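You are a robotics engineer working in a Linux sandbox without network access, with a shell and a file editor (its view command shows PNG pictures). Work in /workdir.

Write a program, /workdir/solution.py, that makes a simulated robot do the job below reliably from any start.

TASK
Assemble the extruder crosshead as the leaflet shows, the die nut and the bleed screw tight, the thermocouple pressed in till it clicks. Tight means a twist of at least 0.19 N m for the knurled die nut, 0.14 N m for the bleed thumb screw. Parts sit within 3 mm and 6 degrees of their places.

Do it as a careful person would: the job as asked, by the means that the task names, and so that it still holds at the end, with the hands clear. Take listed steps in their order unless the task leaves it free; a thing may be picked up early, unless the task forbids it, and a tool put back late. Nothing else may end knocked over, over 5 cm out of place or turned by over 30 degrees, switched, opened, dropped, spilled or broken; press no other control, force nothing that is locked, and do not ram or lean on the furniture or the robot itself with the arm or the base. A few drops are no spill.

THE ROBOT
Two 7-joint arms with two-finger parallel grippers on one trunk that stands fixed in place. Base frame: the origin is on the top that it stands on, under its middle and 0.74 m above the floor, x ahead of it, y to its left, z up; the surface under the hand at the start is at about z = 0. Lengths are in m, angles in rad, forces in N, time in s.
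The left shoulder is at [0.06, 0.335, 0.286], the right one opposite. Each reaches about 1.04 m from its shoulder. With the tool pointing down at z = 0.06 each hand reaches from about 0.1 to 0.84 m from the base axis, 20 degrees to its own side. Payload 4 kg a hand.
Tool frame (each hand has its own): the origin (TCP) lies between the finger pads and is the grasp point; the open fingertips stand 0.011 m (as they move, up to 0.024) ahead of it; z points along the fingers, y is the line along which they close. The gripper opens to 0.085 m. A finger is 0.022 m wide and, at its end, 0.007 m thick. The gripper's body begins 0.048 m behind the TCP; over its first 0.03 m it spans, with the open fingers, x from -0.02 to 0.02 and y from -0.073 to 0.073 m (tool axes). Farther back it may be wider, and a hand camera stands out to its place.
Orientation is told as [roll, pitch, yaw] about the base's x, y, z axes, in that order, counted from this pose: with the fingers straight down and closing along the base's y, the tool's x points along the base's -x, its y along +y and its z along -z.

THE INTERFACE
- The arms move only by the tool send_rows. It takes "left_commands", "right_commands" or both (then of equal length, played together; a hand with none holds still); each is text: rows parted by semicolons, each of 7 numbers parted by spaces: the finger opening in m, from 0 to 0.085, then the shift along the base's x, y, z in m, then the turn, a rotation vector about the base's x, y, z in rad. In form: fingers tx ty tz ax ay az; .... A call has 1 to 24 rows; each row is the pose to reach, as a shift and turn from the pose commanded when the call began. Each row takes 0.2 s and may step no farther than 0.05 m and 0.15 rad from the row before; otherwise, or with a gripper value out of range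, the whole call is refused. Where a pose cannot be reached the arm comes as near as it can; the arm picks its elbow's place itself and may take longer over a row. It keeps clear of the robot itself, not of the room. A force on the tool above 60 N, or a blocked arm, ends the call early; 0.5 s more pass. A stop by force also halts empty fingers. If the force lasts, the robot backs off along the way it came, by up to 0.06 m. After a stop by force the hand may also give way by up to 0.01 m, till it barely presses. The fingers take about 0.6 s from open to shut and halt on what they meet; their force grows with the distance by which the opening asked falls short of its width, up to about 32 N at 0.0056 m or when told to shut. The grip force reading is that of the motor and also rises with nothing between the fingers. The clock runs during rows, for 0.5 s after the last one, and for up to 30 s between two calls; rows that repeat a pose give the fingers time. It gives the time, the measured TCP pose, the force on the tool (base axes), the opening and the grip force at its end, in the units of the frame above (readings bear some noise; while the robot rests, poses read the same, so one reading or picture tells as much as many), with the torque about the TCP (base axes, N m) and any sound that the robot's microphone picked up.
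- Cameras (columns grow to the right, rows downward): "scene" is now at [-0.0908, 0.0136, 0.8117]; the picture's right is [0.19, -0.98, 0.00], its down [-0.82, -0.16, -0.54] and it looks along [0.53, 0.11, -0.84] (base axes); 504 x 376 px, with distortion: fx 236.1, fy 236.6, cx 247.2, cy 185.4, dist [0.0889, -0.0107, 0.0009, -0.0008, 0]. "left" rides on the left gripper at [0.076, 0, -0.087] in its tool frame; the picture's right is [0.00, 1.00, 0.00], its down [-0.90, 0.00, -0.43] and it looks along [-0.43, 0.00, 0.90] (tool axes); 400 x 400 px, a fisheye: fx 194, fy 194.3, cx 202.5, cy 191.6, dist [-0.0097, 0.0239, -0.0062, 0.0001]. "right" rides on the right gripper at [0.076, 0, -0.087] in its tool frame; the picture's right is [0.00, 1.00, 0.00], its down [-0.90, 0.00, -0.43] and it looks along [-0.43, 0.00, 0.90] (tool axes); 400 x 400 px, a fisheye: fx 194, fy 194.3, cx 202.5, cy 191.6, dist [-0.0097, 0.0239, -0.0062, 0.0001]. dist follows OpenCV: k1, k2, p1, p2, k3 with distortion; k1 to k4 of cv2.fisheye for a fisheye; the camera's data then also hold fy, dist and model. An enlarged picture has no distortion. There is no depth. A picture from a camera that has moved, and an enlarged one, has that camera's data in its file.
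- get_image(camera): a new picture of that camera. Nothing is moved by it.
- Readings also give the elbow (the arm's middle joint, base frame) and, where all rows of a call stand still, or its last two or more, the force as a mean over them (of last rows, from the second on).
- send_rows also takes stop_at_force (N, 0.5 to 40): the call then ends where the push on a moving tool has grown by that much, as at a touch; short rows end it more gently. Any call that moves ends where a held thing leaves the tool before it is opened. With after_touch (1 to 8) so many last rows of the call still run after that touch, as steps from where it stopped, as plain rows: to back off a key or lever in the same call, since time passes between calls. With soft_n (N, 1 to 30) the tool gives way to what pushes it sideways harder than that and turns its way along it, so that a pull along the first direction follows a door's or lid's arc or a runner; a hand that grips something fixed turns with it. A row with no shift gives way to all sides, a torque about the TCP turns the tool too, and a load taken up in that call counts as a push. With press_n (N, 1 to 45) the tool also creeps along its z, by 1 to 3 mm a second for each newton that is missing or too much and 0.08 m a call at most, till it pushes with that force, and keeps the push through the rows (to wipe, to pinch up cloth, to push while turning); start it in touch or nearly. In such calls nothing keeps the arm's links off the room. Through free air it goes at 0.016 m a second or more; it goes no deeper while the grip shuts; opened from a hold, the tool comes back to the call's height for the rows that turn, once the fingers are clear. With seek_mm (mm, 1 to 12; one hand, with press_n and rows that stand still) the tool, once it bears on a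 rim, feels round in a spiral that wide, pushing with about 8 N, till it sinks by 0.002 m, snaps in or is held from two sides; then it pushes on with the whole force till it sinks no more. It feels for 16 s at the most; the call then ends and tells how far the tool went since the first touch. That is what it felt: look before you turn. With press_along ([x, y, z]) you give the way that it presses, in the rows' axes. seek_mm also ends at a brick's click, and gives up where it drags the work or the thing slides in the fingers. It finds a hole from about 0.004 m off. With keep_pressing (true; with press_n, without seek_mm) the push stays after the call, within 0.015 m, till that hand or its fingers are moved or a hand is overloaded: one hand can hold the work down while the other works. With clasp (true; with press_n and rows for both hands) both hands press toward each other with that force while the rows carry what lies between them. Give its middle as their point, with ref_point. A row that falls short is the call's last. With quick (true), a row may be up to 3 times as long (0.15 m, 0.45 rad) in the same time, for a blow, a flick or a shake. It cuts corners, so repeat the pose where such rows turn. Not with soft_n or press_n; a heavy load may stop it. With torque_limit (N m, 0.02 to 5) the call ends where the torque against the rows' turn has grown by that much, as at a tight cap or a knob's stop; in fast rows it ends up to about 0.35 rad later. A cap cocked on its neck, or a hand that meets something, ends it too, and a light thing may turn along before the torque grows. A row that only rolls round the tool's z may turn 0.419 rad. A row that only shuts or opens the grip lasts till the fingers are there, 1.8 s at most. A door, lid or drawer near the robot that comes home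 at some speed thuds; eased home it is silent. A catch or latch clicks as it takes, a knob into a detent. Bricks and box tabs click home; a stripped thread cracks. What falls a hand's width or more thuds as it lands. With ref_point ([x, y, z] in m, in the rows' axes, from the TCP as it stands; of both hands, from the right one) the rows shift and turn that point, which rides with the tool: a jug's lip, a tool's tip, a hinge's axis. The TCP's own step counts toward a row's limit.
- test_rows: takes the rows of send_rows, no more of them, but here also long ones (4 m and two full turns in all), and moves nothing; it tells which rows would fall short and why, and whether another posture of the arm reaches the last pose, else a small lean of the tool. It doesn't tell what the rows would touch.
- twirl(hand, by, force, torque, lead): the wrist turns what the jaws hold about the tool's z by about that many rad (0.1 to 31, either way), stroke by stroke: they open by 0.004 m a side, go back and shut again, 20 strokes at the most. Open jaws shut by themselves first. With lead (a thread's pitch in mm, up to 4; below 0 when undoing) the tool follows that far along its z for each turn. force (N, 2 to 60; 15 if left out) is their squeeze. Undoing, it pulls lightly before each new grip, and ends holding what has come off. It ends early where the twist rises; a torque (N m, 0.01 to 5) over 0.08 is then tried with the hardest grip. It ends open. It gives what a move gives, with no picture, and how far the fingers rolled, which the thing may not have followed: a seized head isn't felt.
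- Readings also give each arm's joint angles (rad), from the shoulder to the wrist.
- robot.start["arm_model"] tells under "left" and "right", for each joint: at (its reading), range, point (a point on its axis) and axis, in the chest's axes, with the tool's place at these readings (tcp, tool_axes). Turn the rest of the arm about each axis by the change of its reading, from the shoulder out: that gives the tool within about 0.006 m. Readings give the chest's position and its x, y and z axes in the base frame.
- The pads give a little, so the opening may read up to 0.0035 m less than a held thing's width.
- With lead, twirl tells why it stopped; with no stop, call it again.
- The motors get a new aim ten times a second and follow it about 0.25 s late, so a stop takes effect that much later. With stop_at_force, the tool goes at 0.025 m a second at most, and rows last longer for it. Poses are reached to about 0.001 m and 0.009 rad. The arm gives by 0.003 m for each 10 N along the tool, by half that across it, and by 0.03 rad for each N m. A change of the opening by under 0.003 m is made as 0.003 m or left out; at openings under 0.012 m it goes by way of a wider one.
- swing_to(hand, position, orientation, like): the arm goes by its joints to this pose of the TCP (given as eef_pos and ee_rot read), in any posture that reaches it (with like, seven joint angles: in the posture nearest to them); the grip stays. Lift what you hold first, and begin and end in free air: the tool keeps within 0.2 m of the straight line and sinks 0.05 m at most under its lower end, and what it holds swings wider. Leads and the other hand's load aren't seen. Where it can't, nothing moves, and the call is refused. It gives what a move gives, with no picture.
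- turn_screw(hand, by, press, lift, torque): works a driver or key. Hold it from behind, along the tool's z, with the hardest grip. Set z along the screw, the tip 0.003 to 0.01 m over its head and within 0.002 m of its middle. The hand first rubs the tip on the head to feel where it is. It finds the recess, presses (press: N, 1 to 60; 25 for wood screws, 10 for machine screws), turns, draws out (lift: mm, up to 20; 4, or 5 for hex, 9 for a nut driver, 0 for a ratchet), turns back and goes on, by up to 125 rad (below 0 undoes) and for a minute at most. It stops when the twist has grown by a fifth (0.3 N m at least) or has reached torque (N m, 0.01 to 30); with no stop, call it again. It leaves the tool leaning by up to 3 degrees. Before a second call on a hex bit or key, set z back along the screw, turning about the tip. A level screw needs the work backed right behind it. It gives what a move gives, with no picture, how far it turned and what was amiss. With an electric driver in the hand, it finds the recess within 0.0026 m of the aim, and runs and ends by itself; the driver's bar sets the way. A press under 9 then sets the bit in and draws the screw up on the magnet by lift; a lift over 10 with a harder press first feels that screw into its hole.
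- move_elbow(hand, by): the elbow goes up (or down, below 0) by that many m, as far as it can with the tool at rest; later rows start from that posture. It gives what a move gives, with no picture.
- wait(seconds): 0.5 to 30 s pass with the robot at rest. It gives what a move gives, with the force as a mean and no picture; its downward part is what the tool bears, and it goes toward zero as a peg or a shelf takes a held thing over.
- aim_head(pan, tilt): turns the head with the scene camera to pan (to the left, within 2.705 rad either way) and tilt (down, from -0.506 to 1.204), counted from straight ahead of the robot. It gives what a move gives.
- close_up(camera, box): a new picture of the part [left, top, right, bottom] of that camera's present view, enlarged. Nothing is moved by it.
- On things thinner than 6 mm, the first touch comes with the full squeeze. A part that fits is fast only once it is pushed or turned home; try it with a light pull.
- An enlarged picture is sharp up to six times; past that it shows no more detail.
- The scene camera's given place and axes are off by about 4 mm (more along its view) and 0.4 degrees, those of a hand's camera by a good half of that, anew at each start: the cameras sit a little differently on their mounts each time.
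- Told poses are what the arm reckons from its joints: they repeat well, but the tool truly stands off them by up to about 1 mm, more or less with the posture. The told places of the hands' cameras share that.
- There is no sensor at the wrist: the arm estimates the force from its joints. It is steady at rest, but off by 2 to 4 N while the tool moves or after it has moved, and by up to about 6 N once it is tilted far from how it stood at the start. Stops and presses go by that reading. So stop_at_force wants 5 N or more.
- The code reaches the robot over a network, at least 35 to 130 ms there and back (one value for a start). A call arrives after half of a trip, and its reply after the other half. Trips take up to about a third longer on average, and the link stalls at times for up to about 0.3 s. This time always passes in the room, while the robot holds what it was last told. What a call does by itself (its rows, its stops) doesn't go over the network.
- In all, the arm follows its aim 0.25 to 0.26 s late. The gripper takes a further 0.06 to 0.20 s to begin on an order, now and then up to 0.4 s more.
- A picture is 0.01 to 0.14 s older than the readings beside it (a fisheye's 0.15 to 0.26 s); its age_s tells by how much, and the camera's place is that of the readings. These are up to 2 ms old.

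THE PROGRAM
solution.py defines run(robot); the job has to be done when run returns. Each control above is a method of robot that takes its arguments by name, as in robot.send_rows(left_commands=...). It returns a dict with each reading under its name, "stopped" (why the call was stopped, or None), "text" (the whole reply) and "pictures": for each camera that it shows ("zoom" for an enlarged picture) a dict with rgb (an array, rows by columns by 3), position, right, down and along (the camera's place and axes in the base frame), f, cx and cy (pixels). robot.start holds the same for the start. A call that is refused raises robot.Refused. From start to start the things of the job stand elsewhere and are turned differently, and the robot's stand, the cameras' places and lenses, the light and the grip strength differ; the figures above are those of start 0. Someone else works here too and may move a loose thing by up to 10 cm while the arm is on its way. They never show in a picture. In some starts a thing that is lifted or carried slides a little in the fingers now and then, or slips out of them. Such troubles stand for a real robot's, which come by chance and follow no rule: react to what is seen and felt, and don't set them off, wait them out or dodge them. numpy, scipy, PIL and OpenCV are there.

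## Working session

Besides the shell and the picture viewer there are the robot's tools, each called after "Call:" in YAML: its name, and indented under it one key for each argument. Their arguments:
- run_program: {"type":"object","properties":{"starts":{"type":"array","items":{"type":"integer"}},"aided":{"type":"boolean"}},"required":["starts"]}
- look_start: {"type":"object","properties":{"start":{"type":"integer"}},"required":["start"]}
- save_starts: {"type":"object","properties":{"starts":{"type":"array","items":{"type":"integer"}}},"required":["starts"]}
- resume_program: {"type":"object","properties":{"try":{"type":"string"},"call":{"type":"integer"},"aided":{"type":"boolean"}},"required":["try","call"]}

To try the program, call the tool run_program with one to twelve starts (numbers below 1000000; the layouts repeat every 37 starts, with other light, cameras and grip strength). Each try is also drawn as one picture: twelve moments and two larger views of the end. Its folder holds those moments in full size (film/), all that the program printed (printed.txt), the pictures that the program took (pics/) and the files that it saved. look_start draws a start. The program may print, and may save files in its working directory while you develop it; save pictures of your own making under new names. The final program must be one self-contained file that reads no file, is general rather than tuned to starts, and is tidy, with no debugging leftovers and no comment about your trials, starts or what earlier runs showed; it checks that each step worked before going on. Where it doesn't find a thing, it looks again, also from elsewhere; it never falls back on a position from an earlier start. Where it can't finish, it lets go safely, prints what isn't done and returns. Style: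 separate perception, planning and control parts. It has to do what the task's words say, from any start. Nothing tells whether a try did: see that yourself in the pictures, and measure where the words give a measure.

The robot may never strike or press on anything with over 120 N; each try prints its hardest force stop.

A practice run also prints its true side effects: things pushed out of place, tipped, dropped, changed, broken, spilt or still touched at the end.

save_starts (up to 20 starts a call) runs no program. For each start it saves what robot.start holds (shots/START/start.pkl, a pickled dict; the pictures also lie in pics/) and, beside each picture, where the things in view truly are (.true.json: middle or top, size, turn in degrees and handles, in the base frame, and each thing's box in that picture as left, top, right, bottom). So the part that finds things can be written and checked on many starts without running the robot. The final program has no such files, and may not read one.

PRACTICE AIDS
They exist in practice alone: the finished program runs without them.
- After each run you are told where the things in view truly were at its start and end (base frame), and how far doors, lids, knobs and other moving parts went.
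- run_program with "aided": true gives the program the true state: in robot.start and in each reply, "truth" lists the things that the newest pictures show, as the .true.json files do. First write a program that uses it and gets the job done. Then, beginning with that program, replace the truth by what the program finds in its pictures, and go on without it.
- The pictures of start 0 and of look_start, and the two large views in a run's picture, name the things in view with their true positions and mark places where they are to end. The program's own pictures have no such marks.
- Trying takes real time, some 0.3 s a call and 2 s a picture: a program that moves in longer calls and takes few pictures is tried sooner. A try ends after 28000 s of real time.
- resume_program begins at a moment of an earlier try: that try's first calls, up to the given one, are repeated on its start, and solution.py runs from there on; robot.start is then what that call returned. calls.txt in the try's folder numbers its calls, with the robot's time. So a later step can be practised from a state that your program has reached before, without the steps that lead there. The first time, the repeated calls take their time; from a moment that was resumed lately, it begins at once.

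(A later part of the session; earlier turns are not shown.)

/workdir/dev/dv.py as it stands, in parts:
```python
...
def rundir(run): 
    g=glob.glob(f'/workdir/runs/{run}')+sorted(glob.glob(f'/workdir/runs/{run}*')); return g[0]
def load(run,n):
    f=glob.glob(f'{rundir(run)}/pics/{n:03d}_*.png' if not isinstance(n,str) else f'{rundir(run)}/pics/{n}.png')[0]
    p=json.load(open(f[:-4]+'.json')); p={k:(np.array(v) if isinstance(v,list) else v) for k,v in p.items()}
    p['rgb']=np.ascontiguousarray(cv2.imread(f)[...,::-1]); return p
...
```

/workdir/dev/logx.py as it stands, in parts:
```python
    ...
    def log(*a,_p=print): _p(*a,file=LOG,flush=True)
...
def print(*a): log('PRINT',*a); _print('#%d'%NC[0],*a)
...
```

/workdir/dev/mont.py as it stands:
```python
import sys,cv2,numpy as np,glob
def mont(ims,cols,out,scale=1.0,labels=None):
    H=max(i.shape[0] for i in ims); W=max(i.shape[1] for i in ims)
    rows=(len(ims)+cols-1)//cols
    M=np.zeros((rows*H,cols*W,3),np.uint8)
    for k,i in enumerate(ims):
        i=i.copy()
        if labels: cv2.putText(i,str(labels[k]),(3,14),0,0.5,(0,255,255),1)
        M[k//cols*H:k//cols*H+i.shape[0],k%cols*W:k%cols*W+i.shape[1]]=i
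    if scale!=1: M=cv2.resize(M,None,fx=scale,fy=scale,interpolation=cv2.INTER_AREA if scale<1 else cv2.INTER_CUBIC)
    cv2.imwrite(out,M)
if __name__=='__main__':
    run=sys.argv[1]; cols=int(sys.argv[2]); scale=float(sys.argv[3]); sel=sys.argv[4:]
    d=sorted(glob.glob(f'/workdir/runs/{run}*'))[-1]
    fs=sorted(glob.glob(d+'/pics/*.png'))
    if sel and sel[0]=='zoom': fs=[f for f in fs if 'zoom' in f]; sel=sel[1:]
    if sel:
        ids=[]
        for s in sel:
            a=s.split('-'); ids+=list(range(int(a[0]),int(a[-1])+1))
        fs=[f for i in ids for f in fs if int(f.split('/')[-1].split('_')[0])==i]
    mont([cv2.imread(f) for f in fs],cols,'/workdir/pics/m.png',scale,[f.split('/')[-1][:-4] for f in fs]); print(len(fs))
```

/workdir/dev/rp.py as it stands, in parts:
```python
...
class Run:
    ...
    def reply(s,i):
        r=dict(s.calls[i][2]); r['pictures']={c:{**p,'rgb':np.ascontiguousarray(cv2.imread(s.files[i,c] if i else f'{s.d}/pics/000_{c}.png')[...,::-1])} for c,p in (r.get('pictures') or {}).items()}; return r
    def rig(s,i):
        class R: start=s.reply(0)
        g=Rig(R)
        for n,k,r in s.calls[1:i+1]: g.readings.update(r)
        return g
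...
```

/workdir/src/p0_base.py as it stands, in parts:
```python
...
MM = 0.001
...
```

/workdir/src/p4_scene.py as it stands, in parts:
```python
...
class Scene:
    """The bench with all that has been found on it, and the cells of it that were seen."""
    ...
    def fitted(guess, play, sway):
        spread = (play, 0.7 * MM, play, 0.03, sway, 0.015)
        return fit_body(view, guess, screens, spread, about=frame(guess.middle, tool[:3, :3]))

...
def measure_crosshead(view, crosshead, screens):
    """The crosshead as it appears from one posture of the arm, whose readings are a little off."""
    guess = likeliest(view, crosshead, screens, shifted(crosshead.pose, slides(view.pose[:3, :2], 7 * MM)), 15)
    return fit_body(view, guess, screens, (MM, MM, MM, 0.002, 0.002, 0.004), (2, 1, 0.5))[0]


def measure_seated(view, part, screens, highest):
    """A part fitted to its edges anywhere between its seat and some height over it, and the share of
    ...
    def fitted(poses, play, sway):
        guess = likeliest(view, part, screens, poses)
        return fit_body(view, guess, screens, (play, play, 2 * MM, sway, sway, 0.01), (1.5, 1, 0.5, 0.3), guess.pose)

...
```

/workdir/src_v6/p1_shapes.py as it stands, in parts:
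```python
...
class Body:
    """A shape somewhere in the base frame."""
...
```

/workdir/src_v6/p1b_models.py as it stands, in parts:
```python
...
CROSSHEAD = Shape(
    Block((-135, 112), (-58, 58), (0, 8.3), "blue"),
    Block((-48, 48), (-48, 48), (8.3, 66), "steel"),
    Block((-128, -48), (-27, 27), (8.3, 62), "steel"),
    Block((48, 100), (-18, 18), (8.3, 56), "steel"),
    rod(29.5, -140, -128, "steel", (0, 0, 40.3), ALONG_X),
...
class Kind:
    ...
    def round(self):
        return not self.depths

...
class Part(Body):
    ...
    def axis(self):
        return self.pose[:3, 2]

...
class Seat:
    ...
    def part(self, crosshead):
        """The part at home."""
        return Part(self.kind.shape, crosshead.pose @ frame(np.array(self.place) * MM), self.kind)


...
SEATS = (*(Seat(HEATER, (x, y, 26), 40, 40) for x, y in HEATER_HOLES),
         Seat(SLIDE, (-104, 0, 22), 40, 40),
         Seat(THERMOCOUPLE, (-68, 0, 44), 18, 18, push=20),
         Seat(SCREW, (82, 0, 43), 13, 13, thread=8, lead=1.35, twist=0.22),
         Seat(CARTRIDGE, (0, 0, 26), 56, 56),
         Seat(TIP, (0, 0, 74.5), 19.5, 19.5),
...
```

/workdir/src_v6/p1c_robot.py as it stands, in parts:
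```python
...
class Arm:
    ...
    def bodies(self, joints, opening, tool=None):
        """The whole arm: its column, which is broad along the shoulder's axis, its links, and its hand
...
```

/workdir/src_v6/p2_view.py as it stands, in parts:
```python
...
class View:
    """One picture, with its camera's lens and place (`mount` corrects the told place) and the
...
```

```bash
cd /workdir; cat src/p5*.py src/p6*.py
```

```text
# ======================================================================================
# Planning: free space and routes
# ======================================================================================

LOOKOUT = 25 * MM       # clearances are told apart up to this
TRAVEL_ROOM = 14 * MM   # wanted all along a swing
TALLEST = 70 * MM       # swings stay above any loose part, be it known or not
JOINT_LEVERS = np.array([0.7, 0.7, 0.6, 0.6, 0.35, 0.35, 0.12])


def effort(start, end):
    """The cost of moving between postures."""
    change = np.abs(end - start)
    return 0.25 * change.max(-1) + 0.1 * change.sum(-1)


class Space:
    """Where one arm may go while the other stands still."""

    def __init__(self, arm, things, bulky, other_arm, shunned=(), dead_ends=(), berth=8 * MM):
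        self.arm, self.shunned, self.dead_ends = arm, shunned, dead_ends
        bodies = [*things, *bulky, *other_arm, TRUNK, HEAD]
        margins = [0] * len(things) + [berth] * len(bulky) + [5 * MM, 15 * MM, 15 * MM][:len(other_arm)] + [4 * MM] * 2
        self.others = Obstacles(bodies, margins)
        self.with_column = Obstacles([*bodies, arm.column], margins + [8 * MM])

    def room(self, points, radii=0.0, own_column=True):
        """How far each point, or a ball round it, stays from everything."""
        gaps = (self.with_column if own_column else self.others).distance(points, LOOKOUT + np.max(radii))
        return np.minimum(np.minimum(gaps, points[..., 2]) - radii, LOOKOUT)

    def arm_room(self, joints):
        """How far the links stay from everything in each posture, the arm's own hand included."""
        places, rotation, _ = self.arm.forward(joints)
        balls, radii = self.arm.balls(places), self.arm.RADII
        hand = placed(frame(places[:, 7], rotation), np.array([(0, 0, -0.01), (0.04, 0, -0.1), (0.04, 0, -0.16)]))
        to_itself = np.linalg.norm(hand[:, :, None] - balls[:, None, :6], axis=3).min((1, 2)) - 0.125
        return np.minimum.reduce([self.room(balls[:, :6], radii[:6], own_column=False).min(1),
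                                  self.room(balls[:, 6:], radii[6:]).min(1), to_itself])

    def whole_room(self, joints, points):
        """The same with the hand and what it holds, given as points in the tool frame."""
        places, rotation, _ = self.arm.forward(joints)
        points = placed(frame(places[:, 7], rotation), points)
        return np.minimum(self.arm_room(joints), np.minimum(self.room(points), points[..., 2] - TALLEST).min(1))

    def passes(self, start, end, points):
        """Whether the straight way between two postures is clear; its ends may be in tighter places."""
        shares = np.linspace(0, 1, int(np.abs(end - start) @ JOINT_LEVERS / 0.03) + 3)
        rooms = self.whole_room(start + shares[:, None] * (end - start), points)
        travelled = shares * (np.abs(end - start) @ JOINT_LEVERS)
        eased = np.minimum(rooms[0] + 0.05 * travelled, rooms[-1] + 0.05 * travelled[::-1]) - 2 * MM
        return bool((rooms >= np.minimum(eased, TRAVEL_ROOM)).all())

    def steps(self, joints, points, random):
        """Random postures near a given one, mostly higher, that have more room or room enough."""
        sizes = random.uniform(0.15, 1, (48, 1))
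        raising = random.uniform(0, 1, (48, 1)) * (0, -joints[1], 0, 1 - joints[3], 0, 0, 0)
        stirs = sizes * (raising + random.normal(0, 0.3, (48, 7)))
        lifts = sizes[:20] * (0.22 * EZ + random.normal(0, 0.08, (20, 3)))
        lifted = self.arm.follow(joints + 0.5 * stirs[:20], shifted(self.arm.tool_pose(joints), lifts), 3)[0]
        found = np.vstack([joints, lifted, joints + stirs[20:]])
        rooms = self.whole_room(found, points)
        return found[self.arm.comfortable(found) & (rooms > min(rooms[0] + MM, TRAVEL_ROOM + 2 * MM))]

    def route(self, start, end, points):
        """Postures to swing through, one after the other, or None if no clear way is found.
        Clear ways branch out from both ends until two of them meet."""
        if self.passes(start, end, points):
            return [end]
        random, trees = np.random.default_rng(len(self.dead_ends)), ([[start]], [[end]])
        for side, whim in zip((1, 0) * 120, np.geomspace(0.2, 3, 240)):
            growing, opposite = trees[side], trees[1 - side]
            way, tips = growing[int(len(growing) * random.uniform() ** 0.5)], np.array([way[-1] for way in opposite])
            steps = self.steps(way[-1], points, random)
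            heights = self.arm.forward(steps)[0][:, 7, 2]
            costs = effort(steps[:, None], tips).min(1) - heights.clip(0, 0.6) + random.uniform(0, whim, len(steps))
            for step in islice((step for step in steps[costs.argsort()[:4]] if self.passes(way[-1], step, points)), 1):
                growing.append([*way, step])
                for k in effort(step, tips).argsort()[:3]:
                    if self.passes(step, tips[k], points):
                        return self.shortened([*way, step, *opposite[k][::-1]][::1 - 2 * side], points)
        return None

    def shortened(self, way, points):
        """The postures of a way after its first, less those that it can do without."""
        if len(way) < 2:
            return []
        farthest = next((k for k in range(len(way) - 1, 1, -1) if self.passes(way[0], way[k], points)), 1)
        return [way[farthest], *self.shortened(way[farthest:], points)]

    def rolls(self, joints, tools, stroke, room):
        """Whether the arm stays clear as the tool rolls either way from each posture."""
        ends = [self.arm.follow(joints, tools @ frame(axes=turn(EZ, angle)), 7) for angle in (-stroke, stroke)]
        return np.all([reached & (self.arm_room(rolled) > room) for rolled, reached in ends], axis=0)

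    def mishaps(self, tools):
        """For each tool pose, how often something has gone wrong near it."""
        return sum((np.linalg.norm(tools[:, :3, 3] - pose[:3, 3], axis=1) < 0.03)
                   & (np.abs(tools[:, :3, :3] - pose[:3, :3]).max((1, 2)) < 0.35) for pose in self.shunned)

    def reaching(self, poses):
        """The postures that reach a stack of poses with the links clear: pose numbers, joints, costs."""
        numbers, joints, swivels = self.arm.postures(poses)
        if not len(numbers):
            return numbers, joints, swivels
        rooms = self.arm_room(joints)
        slack = np.minimum(joints - self.arm.low, self.arm.high - joints).min(1)
        costs = (0.5 * swivels ** 2 + 30 * (LOOKOUT - rooms).clip(0) + 2 * (0.4 - slack).clip(0)
                 + 2 * (0.5 - np.abs(joints[:, 5])).clip(0) + (0.8 - joints[:, 3]).clip(0) + (np.abs(joints[:, 2]) > 2))
        keep = rooms > 6 * MM
        return numbers[keep], joints[keep], costs[keep]


# ======================================================================================
# Planning: grips, and the legs by which a part gets to its seat
# ======================================================================================

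STEEPEST = np.radians(68)   # the most that the tool leans from the upright near the bench
STROKES = np.radians((90, 60, 35))  # how far the wrist rolls either way to screw a part in, as room allows
PAD_FRICTION = 13           # N m that the pads bear about their closing line, for each m of contact
TAKING_GAP, LEAVING_GAP = 6 * MM, 4 * MM    # between each open pad and the part


@dataclass(eq=False)
class Grip:
    pose: np.ndarray    # of the tool, in the part's frame
    width: float
    cost: float = 0.0
    rough: bool = False     # the part may turn as the pads shut
    strain: float = 0.0     # the torque of the part's weight when it is held level, over what the pads bear

    def tool_at(self, part, near):
        """The tool's pose with this grip on a part, spun about the part's axis to be near another pose."""
        spin = part.pose[:3, :3].T @ near[:3, :3] @ self.pose[:3, :3].T
        angle = np.arctan2(spin[1, 0] - spin[0, 1], spin[0, 0] + spin[1, 1])
        angle = angle if part.kind.round else np.pi * np.round(angle / np.pi)
        return part.pose @ frame(axes=turn(EZ, angle)) @ self.pose

    def opening(self, gap):
        return min(round((self.width + 2 * gap) / MM), round(WIDEST / MM))

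    def corners(self, gap):
        """The corners of the shut fingertips and of the open hand, in the part's frame."""
        return placed(self.pose, hand_corners(self.opening(0), self.opening(gap)))


@lru_cache(maxsize=None)
def grips(kind):
    """The ways in which the pads can hold a part across its axis, grouped by the fingers' pitch.
    At some pitches the hand's camera sees the part only end on, which counts against them."""
    found = defaultdict(list)
    heights, skin = np.arange(0, kind.height, 0.5 * MM) + 0.25 * MM, kind.shape.skin(4 * MM)
    for spin, stretches in ((0, kind.widths), (np.pi / 2, kind.depths))[:2 - kind.round]:
        widths = sum(width * MM * ((heights > low * MM) & (heights < high * MM)) for width, low, high in stretches)
        for pitch in range(-165, 181, 15):
            axes = turn(EZ, spin) @ turn(EY, np.radians(pitch)) @ FINGERS_DOWN
            _, across, along = (skin @ axes).T
            depths, step = ((8,), MM) if pitch % 180 == 0 else ((-6, -4, -2, 1, 4, 8), 3 * MM)
            # The fingertips reach `depth` mm past the point of the part's axis at `level`.
            for depth, level in product(depths, np.arange(-6 * MM, kind.height + 8 * MM, step)):
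                ahead, aside = (heights - level) * axes[2, 2] - depth * MM, np.abs((heights - level) * axes[2, 0])
                inset = np.minimum.reduce([-ahead, ahead + PAD_LENGTH, PAD_WIDTH / 2 - aside])
                width = widths[inset > -1.5 * MM].max(initial=0)
                touched = heights[(inset > 0) & (widths == width)]
                contact = 0.5 * MM * len(touched)
                inside = level * axes[2, 2] + depth * MM - along
                among_links = (inside > PAD_LENGTH) & (np.abs(across) > min(width / 2 + MM, 10 * MM))
                if width and contact >= 5 * MM and not among_links.any() and inside.max() < 55 * MM:
                    cost = (100 * max(0, 16 * MM - contact) + 0.5 * (width < widths.max() - 3 * MM)
                            + 0.02 * (8 - depth) + 8 * max(0, inside.max() - 22 * MM) + 0.6 * (pitch in (30, 45)))
                    pose = frame(level * EZ + (depth * MM - tip_reach(width)) * axes[:, 2], axes)
                    strain = kind.weight * abs(touched.mean() - kind.height / 2) / (PAD_FRICTION * contact)
                    found[pitch, spin].append(Grip(pose, width, cost, strain=strain))
    return tuple(map(tuple, found.values()))


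def pinches(part):
    """Rough grips for moving a part as it lies: the pads shut level, end to end or askew."""
    groups, skin = [], part.skin(3 * MM)
    heading, top = np.arctan2(part.axis[1], part.axis[0]), skin[:, 2].max()
    for skew, side, lean in product((90, 0, 25, -25, 45, -45), (0, 180), np.radians((0, 20, -20, 35, -35, 50, -50))):
        level = turn(EZ, heading + np.radians(skew + side))
        axes, group = level @ turn(EY, lean) @ FINGERS_DOWN, []
        height = max(part.lowest + 2.5 * MM, top - 25 * MM) + PAD_WIDTH / 2 * abs(np.sin(lean))
        for aside in np.array([0, 4, -4, 8, -8, 14, -14]) * MM:
            tips = np.r_[part.middle[:2], height] + aside * level[:, 0]
            x, y, z = ((skin - tips) @ axes).T
            touched, swept = ((np.abs(x) < PAD_WIDTH / 2 + margin) & (z < margin) for margin in (-2 * MM, 3 * MM))
            width = np.ptp(y[swept]) if touched.any() else np.inf
            if width < WIDEST - 8 * MM and np.ptp(y[touched]) > (width - 2 * MM if skew == 90 else width / 2):
                reach = tip_reach(width if skew == 90 else 0)
                tool = frame(tips + axes @ (0, y[swept].max() - width / 2, -reach), axes)
                cost = 1 + 0.01 * (abs(skew) % 90) + 40 * abs(aside)
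                group.append(Grip(inverse(part.pose) @ tool, width, cost, True))
        groups += [tuple(group)] * bool(group)
    return tuple(groups)


def upright(part):
    """A round part stood straight on the middle of its underside."""
    return part.moved(frame(part.pose[:3, 3]))


def turning_grip(kind):
    """The grip from above on a part's head."""
    width, low, _ = np.array(kind.widths[-1]) * MM
    return Grip(frame((max(low + MM, kind.height - 18 * MM) + tip_reach(width)) * EZ, FINGERS_DOWN), width)


def pushing_grip(kind):
    """Shut fingers, just over a part's top."""
    return Grip(frame((kind.height + 4 * MM + tip_reach(0)) * EZ, FINGERS_DOWN), 0)


@dataclass(eq=False)
class Stop:
    """How one hand gets at a part: down from a hover to the tool's pose, and back the same way."""
    tool: np.ndarray
    hover: np.ndarray
    joints: np.ndarray  # at the hover
    cost: float

    @property
    def way(self):
        return unit((self.hover - self.tool)[:3, 3])


@dataclass(eq=False)
class Station:
    """A pose of a part at which a hand may take or leave it; a round part may be spun about its axis."""
    part: Part
    spaces: dict
    gap: float              # between each open pad and the part
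    rise: float = 0.1       # from the part's pose to the hover
    enclosed: bool = False  # the part can only come and go along its axis
    stroke: float = 0.0     # how far the tool has to be free to roll either way
    leeway: float = 0.0     # given up of the clearance that the fingers should have

    def __post_init__(self):
        spins = np.radians(range(0, 360, 15 if self.part.kind.round else 180))
        self.frames, self.itself, self.known = self.part.pose @ frame(axes=turn(EZ, spins)), Obstacles([self.part]), {}

    def leaning(self, grip):
        """For each spin, the cost of how the tool would lean with this grip."""
        roll, down = grip.pose[:3, 1:3].T @ self.frames[:, 2, :3].T
        lean = np.arccos(np.clip(-down, -1, 1))
        return np.where((lean < STEEPEST) & (np.abs(roll) < 0.55), 0.9 * lean ** 1.5 + 2 * np.abs(roll), np.inf)

    def costs(self, group):
        """For each of some like grips and each spin, the cost of leaning, of tight corners, and of how
        hard the part's weight tries to turn it between the pads."""
        if group not in self.known:
            costs = np.tile(self.leaning(group[0]), (len(group), 1))
            usable = np.isfinite(costs[0])
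            corners = placed(self.frames[usable], np.array([grip.corners(self.gap) for grip in group])[:, None])
            rooms = np.minimum(self.spaces["left"].others.distance(corners, 4 * MM), corners[..., 2]).min(2)
            costs[:, usable] += np.where(rooms + self.leeway > 1.4 * MM, 150 * (4 * MM - rooms), np.inf)
            strains = np.array([[grip.strain] for grip in group]) * np.hypot(*self.part.axis[:2])
            self.known[group] = costs + np.where(strains < 0.4, 2 * strains, np.inf)
        return self.known[group]

    def stops(self, hand, grip):
        """The ways in which a hand can use a grip here."""
        if (hand, grip) not in self.known:
            tools = self.frames @ grip.pose
            ways = [np.tile(self.part.axis if self.enclosed else EZ, (len(tools), 1))]
            if not self.enclosed and (tools[:, 2, 2] > -0.99).any():
                ways.append(unit(0.15 * EZ - tools[:, :3, 2]))
            found = (self.stops_along(self.spaces[hand], grip, tools, way) for way in ways)
            self.known[hand, grip] = next((stops for stops in found if stops), [])
        return self.known[hand, grip]

    def handiest(self, hand, grip, joints, weight=1.0):
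        """The stops, first those that are cheap and near a posture."""
        return sorted(self.stops(hand, grip), key=lambda stop: stop.cost + weight * effort(joints, stop.joints))

    def usable(self, joints, more_grips=()):
        """Whether some hand can get at the part here."""
        return bool(best_leg(self, self, joints, more_grips=more_grips))

    def crowding(self, space, grip, tool, way):
        """The cost of how near the hand and its load come to things between a tool pose and its hover."""
        points, load = hand_points(grip.opening(self.gap)), local(grip.pose, self.part.shape.skin(6 * MM))
        path = shifted(tool, np.array([0, 0.12, 0.3, 0.5, 0.75, 1])[:, None] * self.rise * way)
        swept = placed(path[:2], points)
        if min(space.room(swept).min(), self.itself.distance(swept, 2 * MM).min()) + self.leeway < MM:
            return np.inf
        rolled = tool @ frame(axes=turn(EZ, self.stroke * np.array([-1, -0.5, 0.5, 1])))
        hand_rooms = space.room(placed(np.vstack([rolled, path[2:]]) if self.stroke else path[2:], points)).min(1)
        load_rooms = space.room(placed(path[-1 if self.enclosed else 1:], load)).min(1)
        if hand_rooms.min() + self.leeway < 2 * MM or min(hand_rooms[-1], load_rooms[-1]) + self.leeway < 8 * MM:
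            return np.inf
        resting = placed(tool, load)
        if load_rooms.min() < min(space.room(resting[resting[:, 2] > 4 * MM]).min(), 2 * MM) - MM:
            return np.inf
        return 80 * max(0, 10 * MM - min(space.room(swept[0, swept[0, :, 2] > 12 * MM]).min(), hand_rooms.min()))

    def stops_along(self, space, grip, tools, ways):
        costs = self.costs((grip,))[0] + 2.5 * space.mishaps(tools)
        tools, ways, costs = (values[np.isfinite(costs)] for values in (tools, ways, costs))
        spins, joints, strains = space.reaching(tools)
        for spin in np.unique(spins):
            costs[spin] += self.crowding(space, grip, tools[spin], ways[spin])
        costs = costs[spins] + strains + self.stroke * (np.abs(joints[:, 6]) - 0.6).clip(0)
        order = np.argsort(costs)[:min(80, np.isfinite(costs).sum())]
        if not len(order):
            return []
        spins, joints, costs, hovers = spins[order], joints[order], costs[order], shifted(tools, self.rise * ways)
        above, reached = space.arm.follow(joints, hovers[spins], 4)
        reached &= (space.arm_room(above) > 10 * MM) & (np.abs(above - joints).max(1) < 0.9)
        costs += 3 * sum(np.abs(above - posture)[:, :4].max(1) < 0.5 for posture in space.dead_ends)
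        if self.stroke:
            reached &= space.rolls(joints, tools[spins], self.stroke, 20 * MM)
        return [Stop(tools[spin], hovers[spin], posture, cost)
                for spin, posture, cost in zip(spins[reached], above[reached], costs[reached])]


@dataclass(eq=False)
class Leg:
    """One hand takes a part at one station and leaves it at the next."""
    hand: str
    grip: Grip
    pick: Stop
    target: Station
    cost: float


def best_leg(source, target, joints, patience=6, more_grips=()):
    """The cheapest leg between two stations for arms that stand in the given postures, or None."""
    def bound(group):
        return source.leaning(group[0]).min() + target.leaning(group[0]).min() + min(grip.cost for grip in group)

    best = None
    for group in sorted(grips(source.part.kind) + more_grips, key=bound):
        if bound(group) + 1.2 >= (best.cost if best else np.inf):
            break
        bounds = source.costs(group).min(1) + target.costs(group).min(1) + [grip.cost for grip in group]
        for number, hand in product(np.argsort(bounds)[:min(patience, np.isfinite(bounds).sum())], joints):
            grip = group[number]
            picks = not (best and best.grip in group and best.grip is not grip) and source.stops(hand, grip)
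            places = picks and target.stops(hand, grip)
            if places:
                here, there = (np.array([stop.joints for stop in stops]) for stops in (picks, places))
                onward = (effort(here[:, None], there) + [stop.cost for stop in places]).min(1)
                costs = grip.cost + effort(joints[hand], here) + [stop.cost for stop in picks] + onward
                if not best or costs.min() < best.cost:
                    best = Leg(hand, grip, picks[costs.argmin()], target, costs.min())
    return best


def first_leg(source, seat, rests, joints):
    """The first leg from a part's place to its seat; by way of rests on the bench if one leg is too awkward."""
    @lru_cache(maxsize=None)
    def plan(start, legs):
        if legs == 1:
            leg = best_leg(start, seat, joints)
            return leg and (leg.cost, leg)
        plans = []
        for rest in rests():
            onward = rest is not start and plan(rest, legs - 1)
            leg = onward and best_leg(start, rest, joints, patience=2)
            if leg:
                plans.append((leg.cost + onward[0], leg))
            if len(plans) == 3:
                break
        return min(plans, key=lambda found: found[0], default=None)

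    best = plan(source, 1)
    if best or (source.usable(joints) and seat.usable(joints)):
        for legs in (2, 3):
            if not best or best[0] > 7 * (legs - 1):
                best = min(filter(None, (best, plan(source, legs))), key=lambda found: found[0], default=None)


@dataclass(eq=False)
class Outlook:
    """A place for a hand's camera."""
    camera: np.ndarray
    joints: np.ndarray
    cost: float


class Planner:
    """Plans for either hand in the scene as it is known, with the other hand parked."""

    def __init__(self, arms, scene):
        self.arms, self.scene = arms, scene
        self.shunned = []                   # the tool poses at which something went wrong
        self.dead_ends = defaultdict(list)  # for each hand, the postures to which no way was found
        self.stands = [TRUNK, *(arm.column for arm in arms.values())]

    def space(self, hand, other_joints, without=None):
        other_arm = self.arms[other(hand)].bodies(other_joints, WIDEST)
        return Space(self.arms[hand], self.scene.things(without), self.scene.bulky(), other_arm,
                     self.shunned, self.dead_ends[hand])

    def parked(self, hand, joints):
        """A high posture out of the head's view. It leans away from a seat that is close by, or else
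        outward once the other arm has been short of room."""
        arm = self.arms[hand]
        side, roll = np.sign(arm.shoulder[1]), np.clip(joints[hand][6], -2.8, 2.8)
        x, y = min(((seat.part(self.scene.crosshead).middle - arm.shoulder)[:2] for seat in SEATS), key=np.linalg.norm)
        away = [(np.arctan2(y, x), -0.45, side * 1.5)] if np.hypot(x, y) < 0.17 else []
        leans = (0.4, 0.1, -0.3) if self.dead_ends[other(hand)] else (-0.3, 0.1)
        shoulders = away + [(side * bearing, lean, 0) for bearing in (0.7, 0.35, 0, -0.3) for lean in leans]
        choice = np.array([(bearing * arm.axes[0, 2], lean, twist * arm.axes[2, 2], 1 - lean * (not twist),
                            0, 1.5, roll) for bearing, lean, twist in shoulders])
        rooms = Space(arm, [], self.scene.bulky(), [], berth=0.04).whole_room(choice, hand_points(85))
        return choice[rooms.round(3).argmax()]

    def spaces(self, joints, without=None):
        return {hand: self.space(hand, self.parked(other(hand), joints), without) for hand in HANDS}

    def at_part(self, part, joints):
        """The station at which a loose part is taken."""
        in_hole = part.axis[2] > 0.9 and self.scene.sunk(part) > 2 * MM
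        return Station(part, self.spaces(joints, part), TAKING_GAP, enclosed=in_hole)

    def at_seat(self, seat, spaces):
        part = seat.part(self.scene.crosshead)
        return Station(part, spaces, LEAVING_GAP, max(seat.clear * MM + 0.03, 0.1 - part.pose[2, 3]), enclosed=True)

    def at_rests(self, kind, spaces, without=None):
        """Stations at which a part may be set down on the bench."""
        poses = [frame(spot, turn(EZ, yaw)) @ rest for spot in self.free_spots(without) for rest in kind.steady_rests()
                 for yaw in np.radians(range(0, 360, 360 if kind.round and abs(rest[2, 2]) > 0.99 else 45))]
        return [Station(Part(kind.shape, pose, kind), spaces, TAKING_GAP) for pose in poses]

    def free_spots(self, without):
        """A few places on the bench, seen to be empty, that suit both hands."""
        spots = self.scene.places()[self.scene.seen]
        room = Obstacles([*self.scene.screens(without), *self.stands]).distance(spots + 0.02 * EZ, 0.12)
        stretch = np.array([np.linalg.norm((spots - arm.shoulder)[:, :2], axis=1) for arm in self.arms.values()])
        merit = 2 * room - (np.abs(stretch - 0.47) - 0.08).clip(0).sum(0) - 0.5 * (spots[:, 0] < 0.1)
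        merit[(room < 0.05) | (self.scene.inset(spots) < 0.08)] = -np.inf
        chosen = []
        while len(chosen) < 3 and np.isfinite(merit.max()):
            chosen.append(spots[merit.argmax()])
            merit[np.linalg.norm(spots - chosen[-1], axis=1) < 0.12] = -np.inf
        return chosen

    def leg(self, part, seat, joints):
        """The next leg that brings a part toward its seat, or None."""
        source = self.at_part(part, joints)
        rests = lru_cache(lambda: self.at_rests(part.kind, source.spaces, part))
        return first_leg(source, self.at_seat(seat, source.spaces), rests, joints)

    def shifting(self, part, joints):
        """A leg that takes a part to a free place as it lies, if need be with a rough grip; or None."""
        source, rough = self.at_part(part, joints), pinches(part)
        if not source.usable(joints, rough):
            return None
        rest = shifted(part.pose, -np.r_[part.middle[:2], part.lowest])
        places = (replace(part, pose=frame(spot, turn(EZ, yaw)) @ rest, floor=0.0)
                  for spot in self.free_spots(None) for yaw in np.radians(range(0, 360, 45)))
        legs = (best_leg(source, Station(place, source.spaces, TAKING_GAP), joints, 3, rough) for place in places)
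        return min(islice(filter(None, legs), 6), key=lambda leg: leg.cost, default=None)

    def clearing(self, part, seat, joints):
        """For a part that has no way to its seat: it or a part in its way, and a leg to a free place; or None."""
        station = self.at_seat(seat, self.spaces(joints, part))
        crowded = (part if station.usable(joints) else station.part).middle
        for near in sorted(self.scene.loose, key=lambda near: level_distance(near.middle, crowded)):
            if level_distance(near.middle, crowded) < 0.13 and (leg := self.shifting(near, joints)):
                return near, leg
        return None

    def from_above(self, part, grip, joints, strokes=(0.0,)):
        """The best hand and stop for a grip on a part at its seat, and the first of some strokes by
        which there is room to roll the tool."""
        for stroke in strokes:
            station = Station(part, self.spaces(joints, part), TAKING_GAP, 0.09, True, stroke)
            ways = [(hand, stop, stroke) for hand in HANDS for stop in station.stops(hand, grip)]
            if ways:
                return min(ways, key=lambda way: way[1].cost + effort(joints[way[0]], way[1].joints))
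        raise Trouble(f"neither hand can get over the {part.kind.name}")

    def outlooks(self, hand, target, distance, joints):
        """Places from which a hand's camera has a clear sight of a point, the handiest first."""
        arm, space = self.arms[hand], self.spaces(joints)[hand]
        cameras = []
        for bearing, dip in product(np.radians(range(0, 360, 20)), np.radians((85, 65, 50, 35))):
            along = np.array([np.cos(dip) * np.cos(bearing), np.cos(dip) * np.sin(bearing), -np.sin(dip)])
            right = np.array([-np.sin(bearing), np.cos(bearing), 0])
            cameras.append(frame(target - distance * along, np.c_[right, np.cross(along, right), along]))
        tools = np.array(cameras) @ inverse(HAND_CAMERA)
        numbers, postures, costs = space.reaching(tools)
        costs = costs + effort(joints[hand], postures) + 2 * (0.9 + np.array(cameras)[numbers, 2, 2]).clip(0)
        points = placed(tools, hand_points(85))
        free = (space.room(points).min(1) > 20 * MM) & (points[..., 2].min(1) > 0.11)
        screens = [*self.scene.bulky(), *self.stands]
        around = target + 0.025 * np.array([EX, -EX, EY, -EY, EZ])
        for k in np.argsort(costs):
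            if free[numbers[k]]:
                free[numbers[k]], camera = False, cameras[numbers[k]]
                if not any(body.hides(around, camera[:3, 3]).any() for body in screens):
                    yield Outlook(camera, arm.follow(postures[k], tools[numbers[k]])[0][0], costs[k])
```

```bash
cd /workdir; cat src/p8*.py; cat dev/t72.py dev/pl.py
```

```text
# ======================================================================================
# The job: looking over the bench
# ======================================================================================

def find_bench(rig):
    """The scene with the crosshead roughly placed; the head looks round if it is not in view."""
    view = rig.camera("scene")
    for target in ((0.3, 0, 0), (0.3, 0.3, 0), (0.3, -0.3, 0), (0.7, 0, 0), None):
        crosshead = find_crosshead(view)
        if crosshead:
            return Scene(crosshead)
        if target:
            view = rig.aim_head(np.array(target))
    raise Trouble("the crosshead is not to be seen")


class Lookout:
    """Takes the pictures that keep the scene up to date."""

    def __init__(self, rig, pilot, planner, scene):
        self.rig, self.pilot, self.planner, self.scene = rig, pilot, planner, scene

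    def begin(self):
        """Places the leaflet and the crosshead, and with the crosshead finds how the cameras sit."""
        rig, scene = self.rig, self.scene
        self.pilot.park(*HANDS)
        self.place_leaflet(rig.aim_head(scene.crosshead.middle))
        views = {hand: list(self.views_round(hand, scene.crosshead.middle, 0.26, 0.28)) for hand in HANDS}
        scene.crosshead, mounts = calibrate(scene.crosshead, views)
        self.pilot.park(*HANDS)
        view = rig.close_up("scene", (scene.crosshead.middle + scene.rack.middle) / 2, 0.7)
        rig.mounts.update(mounts, scene=head_mount(view, [scene.crosshead, scene.rack]))

    def place_leaflet(self, view):
        scene = self.scene
        near = scene.leaflet.pose if scene.leaflet else scene.crosshead.pose @ frame((0, 0.29, 0))
        match = find_leaflet(view, near, [scene.crosshead, scene.rack, scene.wall])
        if match.quality > 0.5:
            scene.leaflet = match.body

    def views_round(self, hand, target, distance, span):
        """Close-ups of a place from up to three sides."""
        views = []
        for _ in range(3):
            outlooks = (outlook for outlook in self.planner.outlooks(hand, target, distance, self.rig.joints)
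                        if all(angle_between(outlook.camera[:3, 0], view.pose[:3, 0]) > 1.5 for view in views))
            if not self.stand_at(hand, outlooks):
                return
            views.append(self.rig.close_up(hand, target, span))
            yield views[-1]

    def stand_at(self, hand, outlooks):
        """Takes a hand to the first of some outlooks that it can get to."""
        for outlook in islice(outlooks, 4):
            with suppress(Trouble):
                self.pilot.go_to(hand, outlook.joints, outlook.camera @ inverse(HAND_CAMERA), WIDEST)
                return True
        return False

    def survey(self):
        """Looks over the bench with the head, until nothing is missing."""
        rig, scene = self.rig, self.scene
        self.pilot.park(*HANDS)
        self.place_leaflet(rig.aim_head(scene.crosshead.middle))
        todo, scene.seen[:] = scene.clear_in(rig.camera("scene")), False
        places = scene.places()
        while todo.any() and (scene.missing() or scene.remoteness()[todo].min() < 1):
            first = places[todo][scene.remoteness()[todo].argmin()]
            target = places[todo & (np.linalg.norm(places - first, axis=1) < 0.2)].mean(0) + 0.03 * EZ
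            scene.update(rig.close_up("scene", target, 0.48))
            todo &= ~scene.seen & (np.linalg.norm(places - first, axis=1) > 0.05)

    def search(self, kinds, looks):
        """Looks with the hands where nothing has looked yet, while one of some kinds is missing."""
        scene, places = self.scene, self.scene.places()
        taken = Obstacles([scene.crosshead, *scene.barred(), *self.planner.stands])
        todo = taken.distance(places + 5 * MM * EZ, 0.01) > 0
        for _ in range(looks):
            todo &= ~scene.seen
            if not todo.any() or not set(kinds) & set(scene.missing()):
                return
            around = np.linalg.norm(places[todo, None] - places[todo], axis=2) < 0.1
            target = places[todo][(around @ np.exp(-scene.remoteness()[todo] ** 4 / 2)).argmax()]
            self.look_at(target + 0.03 * EZ)
            todo &= np.linalg.norm(places - target, axis=1) > 0.05

    def look_at(self, target):
        """Looks at a place from above with whichever hand is handier."""
        joints = self.rig.joints
        choices = [(hand, list(islice(self.planner.outlooks(hand, target, 0.3, joints), 4))) for hand in HANDS]
        for hand, outlooks in sorted(choices, key=lambda choice: choice[1][0].cost if choice[1] else np.inf):
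            if self.stand_at(hand, outlooks):
                return self.scene.update(self.rig.close_up(hand, target, 0.36))

    def look_on_crosshead(self):
        """Looks for loose parts on top of the crosshead, where they are not sought otherwise."""
        self.scene.levels = LOW_LEVELS + HIGH_LEVELS
        self.look_at(self.scene.crosshead.middle + 0.03 * EZ)
        self.scene.levels = LOW_LEVELS

    def find(self, kind):
        """The loose parts of a kind; if none is known, it looks ever more thoroughly."""
        scene = self.scene
        if not scene.found(kind):
            scene.forget_doubtful()
            self.survey()
            self.search([kind], 10)
        if not scene.found(kind):
            self.look_on_crosshead()
        if not scene.found(kind):
            scene.forget_doubtful()
            scene.mistaken.clear()
            scene.seen[:] = False
            self.search([kind], 25)
        return scene.found(kind)
"""replay of the calibration"""
from rp import *
def calviews(r):
    L=open(r.d+'/log.txt').read().split('\n'); V=defaultdict(list)
    for l in L:
        if l.startswith('CAL'): break
        m=re.match(r"  #(\d+) close_up \{'camera': '(left|right)",l)
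        if m:
            i=int(m[1]); V[m[2]].append(View(r.reply(i)['pictures']['zoom'],np.eye(4),r.rig(i).bodies()))
    return dict(V),find_crosshead(r.rig(0).camera('scene'))
def ms(m): return '%s %s'%((m[:3,3]*1000).round(1),np.degrees(Rotation.from_matrix(m[:3,:3]).as_rotvec()).round(2))
if __name__=='__main__':
  for name in sys.argv[1:]:
    r=Run(name); V,X=calviews(r)
    for h in V:
        for v in V[h]:
            s=settle(v,X,[],4,2.5*MM,.03); print(h,(s.body.pose[:3,3]*1000).round(1),np.degrees(np.arctan2(s.body.pose[1,0],s.body.pose[0,0])).round(2),round(s.quality,2))
    X,M,sup=calibrate(X,V); print(name,(X.pose[:2,3]*1000).round(1),np.degrees(np.arctan2(X.pose[1,0],X.pose[0,0])).round(2),{h:ms(m) for h,m in M.items()},sup,{h:[Outline(v,X,[],0).found().mean().round(2) for v in V[h]] for h in V})
    ims=[]
    for h in V:
        for v in V[h]:
            im=v.rgb[...,::-1].copy(); o=Outline(v,X,[],0)
            for p,f in zip(o.pixels,o.found()): cv2.circle(im,tuple(p.round().astype(int)),1,(0,255,0) if f else (0,0,255),-1)
            ims.append(im)
    sheet(ims,3,440)
from dv import *
def setup(n,X=None):
    S,T=shot(n); arms={h:Arm(S['arm_model'][h],np.array(S['chest position'])) for h in HANDS}
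    if X is None:
        g=glob.glob(f'/workdir/runs/*_start{n}/bench.pkl'); X=pickle.load(open(g[0],'rb'))[0] if g else pickle.load(open('/workdir/dev/bench0.pkl','rb'))[n][0]
    sc=Scene(Body(CROSSHEAD,X)); sc.seen[:]=True; sc.leaflet=trueleaf(T); sc.loose=[truepart(t) for t in T if t['name']!='leaflet']
    pl=Planner(arms,sc); J={h:np.array(S[h+'_joint angles']) for h in HANDS}; J={h:pl.parked(h,J) for h in HANDS}
    return sc,pl,J
def upto(sc,k):
    for seat in SEATS[:k]:
        f=sc.found(seat.kind)
        if f: sc.loose.remove(f[0])
        sc.fitted[seat]=seat.part(sc.crosshead)
def gs(g): return 'p%.0f w%.0f tip(%.0f,%.0f) c%.2f'%(np.degrees(np.arctan2(-g.pose[0,2]-g.pose[1,2],-g.pose[2,2])),g.width*1000,*((g.pose[:3,3]+tip_reach(g.width)*g.pose[:3,2])[[0,2]]*1000),g.cost)
```

```bash
cd /workdir/dev; export OMP_NUM_THREADS=1 OPENBLAS_NUM_THREADS=1; cat dv.py | head -40; grep -n "measure_seated" ../runs/015_start86/log.txt | tail -12; grep -n "=====\|PRINT" ../runs/015_start86/log.txt | tail -12; ls ../runs; df -h /workdir | tail -1
```

```text
import sys,os,re,glob,json,pickle,time; sys.path.insert(0,'/workdir/dev')
for _f in sorted(glob.glob('/workdir/src/p*.py')): exec(compile(open(_f).read(),_f,'exec'))
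from mont import mont
np.set_printoptions(precision=4,suppress=True,linewidth=170)
def rundir(run): 
    g=glob.glob(f'/workdir/runs/{run}')+sorted(glob.glob(f'/workdir/runs/{run}*')); return g[0]
def load(run,n):
    f=glob.glob(f'{rundir(run)}/pics/{n:03d}_*.png' if not isinstance(n,str) else f'{rundir(run)}/pics/{n}.png')[0]
    p=json.load(open(f[:-4]+'.json')); p={k:(np.array(v) if isinstance(v,list) else v) for k,v in p.items()}
    p['rgb']=np.ascontiguousarray(cv2.imread(f)[...,::-1]); return p
def zooms(run): return sorted(int(f.split('/')[-1].split('_')[0]) for f in glob.glob(f'{rundir(run)}/pics/*zoom.png'))
def shot(s):
    S=pickle.load(open(f'/workdir/shots/{s}/start.pkl','rb')); T={}
    for c in ['scene','left','right']:
        for t in json.load(open(f'/workdir/shots/{s}/pics/000_{c}.true.json'))['things']: T[(t['name'],tuple(t['centre']))]=t
    return S,list(T.values())
def overlay(view,bodies,screens=(),scale=1,gamma=0.7,crop=None):
    im=(255*(view.rgb[...,::-1]/255.)**gamma).astype(np.uint8); im=cv2.resize(im,None,fx=scale,fy=scale,interpolation=cv2.INTER_CUBIC); allp=[]
    for b in bodies:
        o=Outline(view,b,screens,0); off,w=o.matches()
        for p,f,k in zip(o.pixels,off,w):
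            q=(p+0.5)*scale-0.5; allp.append(q); cv2.circle(im,(int(q[0]*16),int(q[1]*16)),12,(0,255,0) if abs(f)<1.3 and k>0.2 else (0,0,255),-1,cv2.LINE_AA,4)
    if crop and allp:
        a=np.array(allp); lo=np.maximum(a.min(0)-15,0).astype(int); hi=(a.max(0)+15).astype(int); im=im[lo[1]:hi[1],lo[0]:hi[0]]; k=crop/max(im.shape[:2]); im=cv2.resize(im,None,fx=k,fy=k,interpolation=cv2.INTER_AREA)
    return im
def rectify(v,o,u,w,ur,vr,s=8,grid=5,gamma=0.7):
    U,V=np.meshgrid(np.arange(ur[0]*s,ur[1]*s)/s,np.arange(vr[1]*s,vr[0]*s,-1)/s)
    X=np.array(o)+(U[...,None]*np.array(u)+V[...,None]*np.array(w))/1000
    im=cv2.remap(np.ascontiguousarray(v.rgb[...,::-1]),v.project(X).astype(np.float32),None,cv2.INTER_CUBIC)
    im=(255*(im/255.)**gamma).astype(np.uint8); ov=im.copy()
    if grid:
      for a in range(-(-ur[0]//grid)*grid,ur[1],grid):
        x=int((a-ur[0])*s); cv2.line(ov,(x,0),(x,9999),(255,255,0),1)
        if a%(2*grid)==0: [cv2.putText(i,str(a),(x-6,im.shape[0]-4),0,0.4,(0,0,255),1) for i in (im,ov)]
      for a in range(-(-vr[0]//grid)*grid,vr[1],grid):
        y=int((vr[1]-a)*s); cv2.line(ov,(0,y),(9999,y),(255,255,0),1)
        if a%(2*grid)==0: [cv2.putText(i,str(a),(2,y+4),0,0.4,(0,0,255),1) for i in (im,ov)]
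    return cv2.addWeighted(im,0.75,ov,0.25,0)
def dimfit(make,par,free,items,reaches,pose_spread,cams=0):
    """dev: fit model dimensions. items: list of (view, camkey, posekey); pose_spread: {posekey:(pose,spread6)}"""
793:    measure_seated 0.1s bleed screw [-0.1  0.   0.5]/[-0.2 -0.3 -0. ] sup 0.89
803:    measure_seated 0.1s bleed screw [-0.1  0.   0.4]/[-0.2 -0.2 -0. ] sup 0.89
879:    measure_seated 0.1s flow cartridge [-0.  -0.   0.3]/[ 0.1 -0.1 -0. ] sup 0.59
915:    measure_seated 0.1s guide tip [0.  0.1 0. ]/[-0.1  0.1  0. ] sup 0.95
956:    measure_seated 0.1s die cup [0.1 0.1 0.3]/[-0.4  0.3  0. ] sup 0.37
961:    measure_seated 0.2s die cup [ 0.1  0.2 -1. ]/[-0.1  0.2  0. ] sup 0.32
966:    measure_seated 0.2s die cup [ 0.1  0.1 25.6]/[-0.2  0.   0. ] sup 0.38
971:    measure_seated 0.1s die cup [ 0.1 -0.   0.1]/[ 0.1  0.3 -0. ] sup 0.24
975:    measure_seated 0.1s die cup [-0.1 -0.3 24.8]/[ 0.6 -0.1 -0. ] sup 0.33
980:    measure_seated 0.2s die cup [-0.1 -0.  22.7]/[ 0.  -0.1  0. ] sup 0.39
985:    measure_seated 0.2s die cup [-0.3 -0.1  2.4]/[-0. -1.  0.] sup 0.55
990:    measure_seated 0.2s die cup [ 0.1 -0.1 -0.4]/[0.5 0.1 0. ] sup 0.29
405:===== thermocouple #251 cpu 138s mem 193MB
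407:PRINT Fitting the thermocouple: the right arm has no clear way.
409:PRINT Fitting the thermocouple: the right arm has no clear way.
463:===== bleed screw #287 cpu 158s mem 194MB
805:===== flow cartridge #479 cpu 170s mem 194MB
880:===== guide tip #523 cpu 195s mem 203MB
916:===== die cup #545 cpu 199s mem 203MB
972:PRINT Fitting the die cup: it does not sit in its place.
1204:PRINT Fitting the die cup: it is nowhere to be seen.
1406:PRINT Fitting the die cup: it is nowhere to be seen.
1615:PRINT Fitting the die cup: it is nowhere to be seen.
1619:PRINT Stopped: the die cup could not be fitted. Not done: die cup, extrusion die, thrust ring, die nut.
003_start5
004_start5
005_start5
006_start5
007_start5
008_start42
008_start5
008_start79
009_start5
010_start0
010_start1
010_start2
011_start3
011_start4
011_start6
011_start7
012_start3
012_start4
012_start6
012_start7
013_start12
013_start13
013_start14
013_start18
013_start21
013_start29
013_start3
013_start4
014_start15
014_start28
014_start33
014_start35
014_start36
014_start40
014_start49
014_start50
014_start51
014_start58
015_start10
015_start11
015_start16
015_start31
015_start34
015_start65
015_start72
015_start73
015_start8
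015_start86
015_start88
015_start9
/dev/vda        252G  3.5G   78G   5% /
```

```bash
cd /workdir/dev; export OMP_NUM_THREADS=1 OPENBLAS_NUM_THREADS=1; cat > t85.py <<'E'
"""replay of seated views"""
from t72 import *
CAL=pickle.load(open('cal.pkl','rb'))
def seated_views(name):
    L=open(rundir(name)+'/log.txt').read().split('\n'); out=[]; last=None; step=-1
    for l in L:
        if l.startswith('====='): step+=1
        m=re.match(r"  #(\d+) close_up \{'camera': '(left|right)",l)
        if m: last=(int(m[1]),m[2])
        if 'measure_seated' in l: out.append((*last,step,l.split('s ',1)[1]))
    return out
if __name__=='__main__':
  for name in sys.argv[1:]:
    r=Run(name); pose,mounts=CAL[name]; n=0; t0=time.time(); sups=defaultdict(list)
    for i,h,step,old in seated_views(name):
        seat=SEATS[step]
        if seat.twist and i%5: continue
        v=View(r.reply(i)['pictures']['zoom'],mounts[h],r.rig(i).bodies()); sc=Scene(Body(CROSSHEAD,pose)); sc.fitted={s:s.part(sc.crosshead) for s in SEATS[:step]}
        others=list(sc.fitted.values()); X=measure_crosshead(v,sc.crosshead,[seat.part(sc.crosshead),*others]); home=seat.part(X)
        p,sup=measure_seated(v,home,[X,*others],(seat.clear+3)*MM); tilt=np.degrees(np.arccos(p.axis[2])); hh=(p.pose-home.pose)[2,3]*1000; n+=1; sups[seat.kind.name.split()[-1][:4]].append(round(sup,2))
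        if tilt>3 or sup<.45 or hh>seat.thread+2: print('  ',name,i,'h %.1f tilt %.0f sup %.2f'%(hh,tilt,sup),'| was',old)
    print(name,n,'%.0fs'%(time.time()-t0),{k:float(min(v)) for k,v in sups.items()})
E
python3 -c "
import pickle; print(list(pickle.load(open('cal.pkl','rb'))))"; time python3 t85.py 015_start86 015_start88 015_start73 015_start72 015_start65 015_start8
```

```text
['014_start15', '014_start28', '014_start33', '014_start35', '014_start36', '014_start40', '014_start49', '014_start50', '014_start51', '014_start58', '015_start10', '015_start11', '015_start16', '015_start31', '015_start34', '015_start65', '015_start72', '015_start73', '015_start8', '015_start86', '015_start88', '015_start9']
   015_start86 569 h 3.4 tilt 12 sup 0.77 | was die cup [0.1 0.1 0.3]/[-0.4  0.3  0. ] sup 0.37
   015_start86 572 h 2.6 tilt 11 sup 0.84 | was die cup [ 0.1  0.2 -1. ]/[-0.1  0.2  0. ] sup 0.32
   015_start86 575 h 7.1 tilt 10 sup 0.65 | was die cup [ 0.1  0.1 25.6]/[-0.2  0.   0. ] sup 0.38
   015_start86 578 h 6.4 tilt 11 sup 0.77 | was die cup [ 0.1 -0.   0.1]/[ 0.1  0.3 -0. ] sup 0.24
   015_start86 579 h 6.0 tilt 10 sup 0.75 | was die cup [-0.1 -0.3 24.8]/[ 0.6 -0.1 -0. ] sup 0.33
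   015_start86 582 h 7.1 tilt 10 sup 0.67 | was die cup [-0.1 -0.  22.7]/[ 0.  -0.1  0. ] sup 0.39
   015_start86 585 h 3.3 tilt 12 sup 0.81 | was die cup [-0.3 -0.1  2.4]/[-0. -1.  0.] sup 0.55
   015_start86 588 h 2.7 tilt 11 sup 0.86 | was die cup [ 0.1 -0.1 -0.4]/[0.5 0.1 0. ] sup 0.29
015_start86 20 4s {'heat': 0.89, 'slid': 0.62, 'ther': 0.88, 'cart': 0.79, 'tip': 0.94, 'cup': 0.65}
   015_start88 197 h 18.1 tilt 0 sup 0.35 | was thermocouple [-0.   0.  18.2]/[-0.  -0.1  0. ] sup 0.34
   015_start88 200 h 11.5 tilt 0 sup 0.15 | was thermocouple [-0.  -0.  11.5]/[ 0.2 -0.2  0. ] sup 0.14
   015_start88 203 h -0.4 tilt 0 sup 0.05 | was thermocouple [ 0.   0.  -0.4]/[-0.1  0.1 -0. ] sup 0.04
   015_start88 206 h -0.1 tilt 0 sup 0.09 | was thermocouple [-0.  -0.  -0.1]/[ 0. -0. -0.] sup 0.08
   015_start88 207 h 0.3 tilt 0 sup 0.14 | was thermocouple [ 0.  -0.   0.3]/[0.1 0.2 0. ] sup 0.15
   015_start88 209 h -0.0 tilt 0 sup 0.08 | was thermocouple [-0.   0.  10.8]/[-0.2 -0.1 -0. ] sup 0.14
   015_start88 212 h 10.9 tilt 0 sup 0.15 | was thermocouple [-0.  -0.1 11. ]/[ 0.2 -0.1  0. ] sup 0.16
   015_start88 215 h -0.4 tilt 0 sup 0.05 | was thermocouple [ 0.   0.  -0.4]/[-0.1  0.1  0. ] sup 0.05
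015_start88 21 4s {'heat': 0.85, 'slid': 0.86, 'ther': 0.05, 'cart': 0.89, 'tip': 0.94, 'cup': 0.95, 'die': 0.91, 'ring': 0.84, 'nut': 0.94}
015_start73 26 4s {'heat': 0.86, 'slid': 0.82, 'ther': 0.84, 'scre': 0.86, 'cart': 0.95, 'tip': 0.85, 'cup': 0.95, 'die': 0.91, 'ring': 0.9, 'nut': 0.95}
015_start72 26 4s {'heat': 0.81, 'slid': 0.7, 'ther': 0.77, 'scre': 0.68, 'cart': 0.78, 'tip': 0.89, 'cup': 0.84, 'die': 0.8, 'ring': 0.84, 'nut': 0.91}
015_start65 12 2s {'heat': 0.91, 'slid': 0.72, 'ther': 0.9, 'cart': 0.86, 'tip': 0.92, 'cup': 0.95, 'die': 0.91, 'ring': 0.9, 'nut': 0.96}
015_start8 12 2s {'heat': 0.91, 'slid': 0.82, 'ther': 0.83, 'cart': 0.93, 'tip': 0.88, 'cup': 0.93, 'die': 0.91, 'ring': 0.93}
real	0m19.410s
user	0m18.985s
sys	0m0.408s
```

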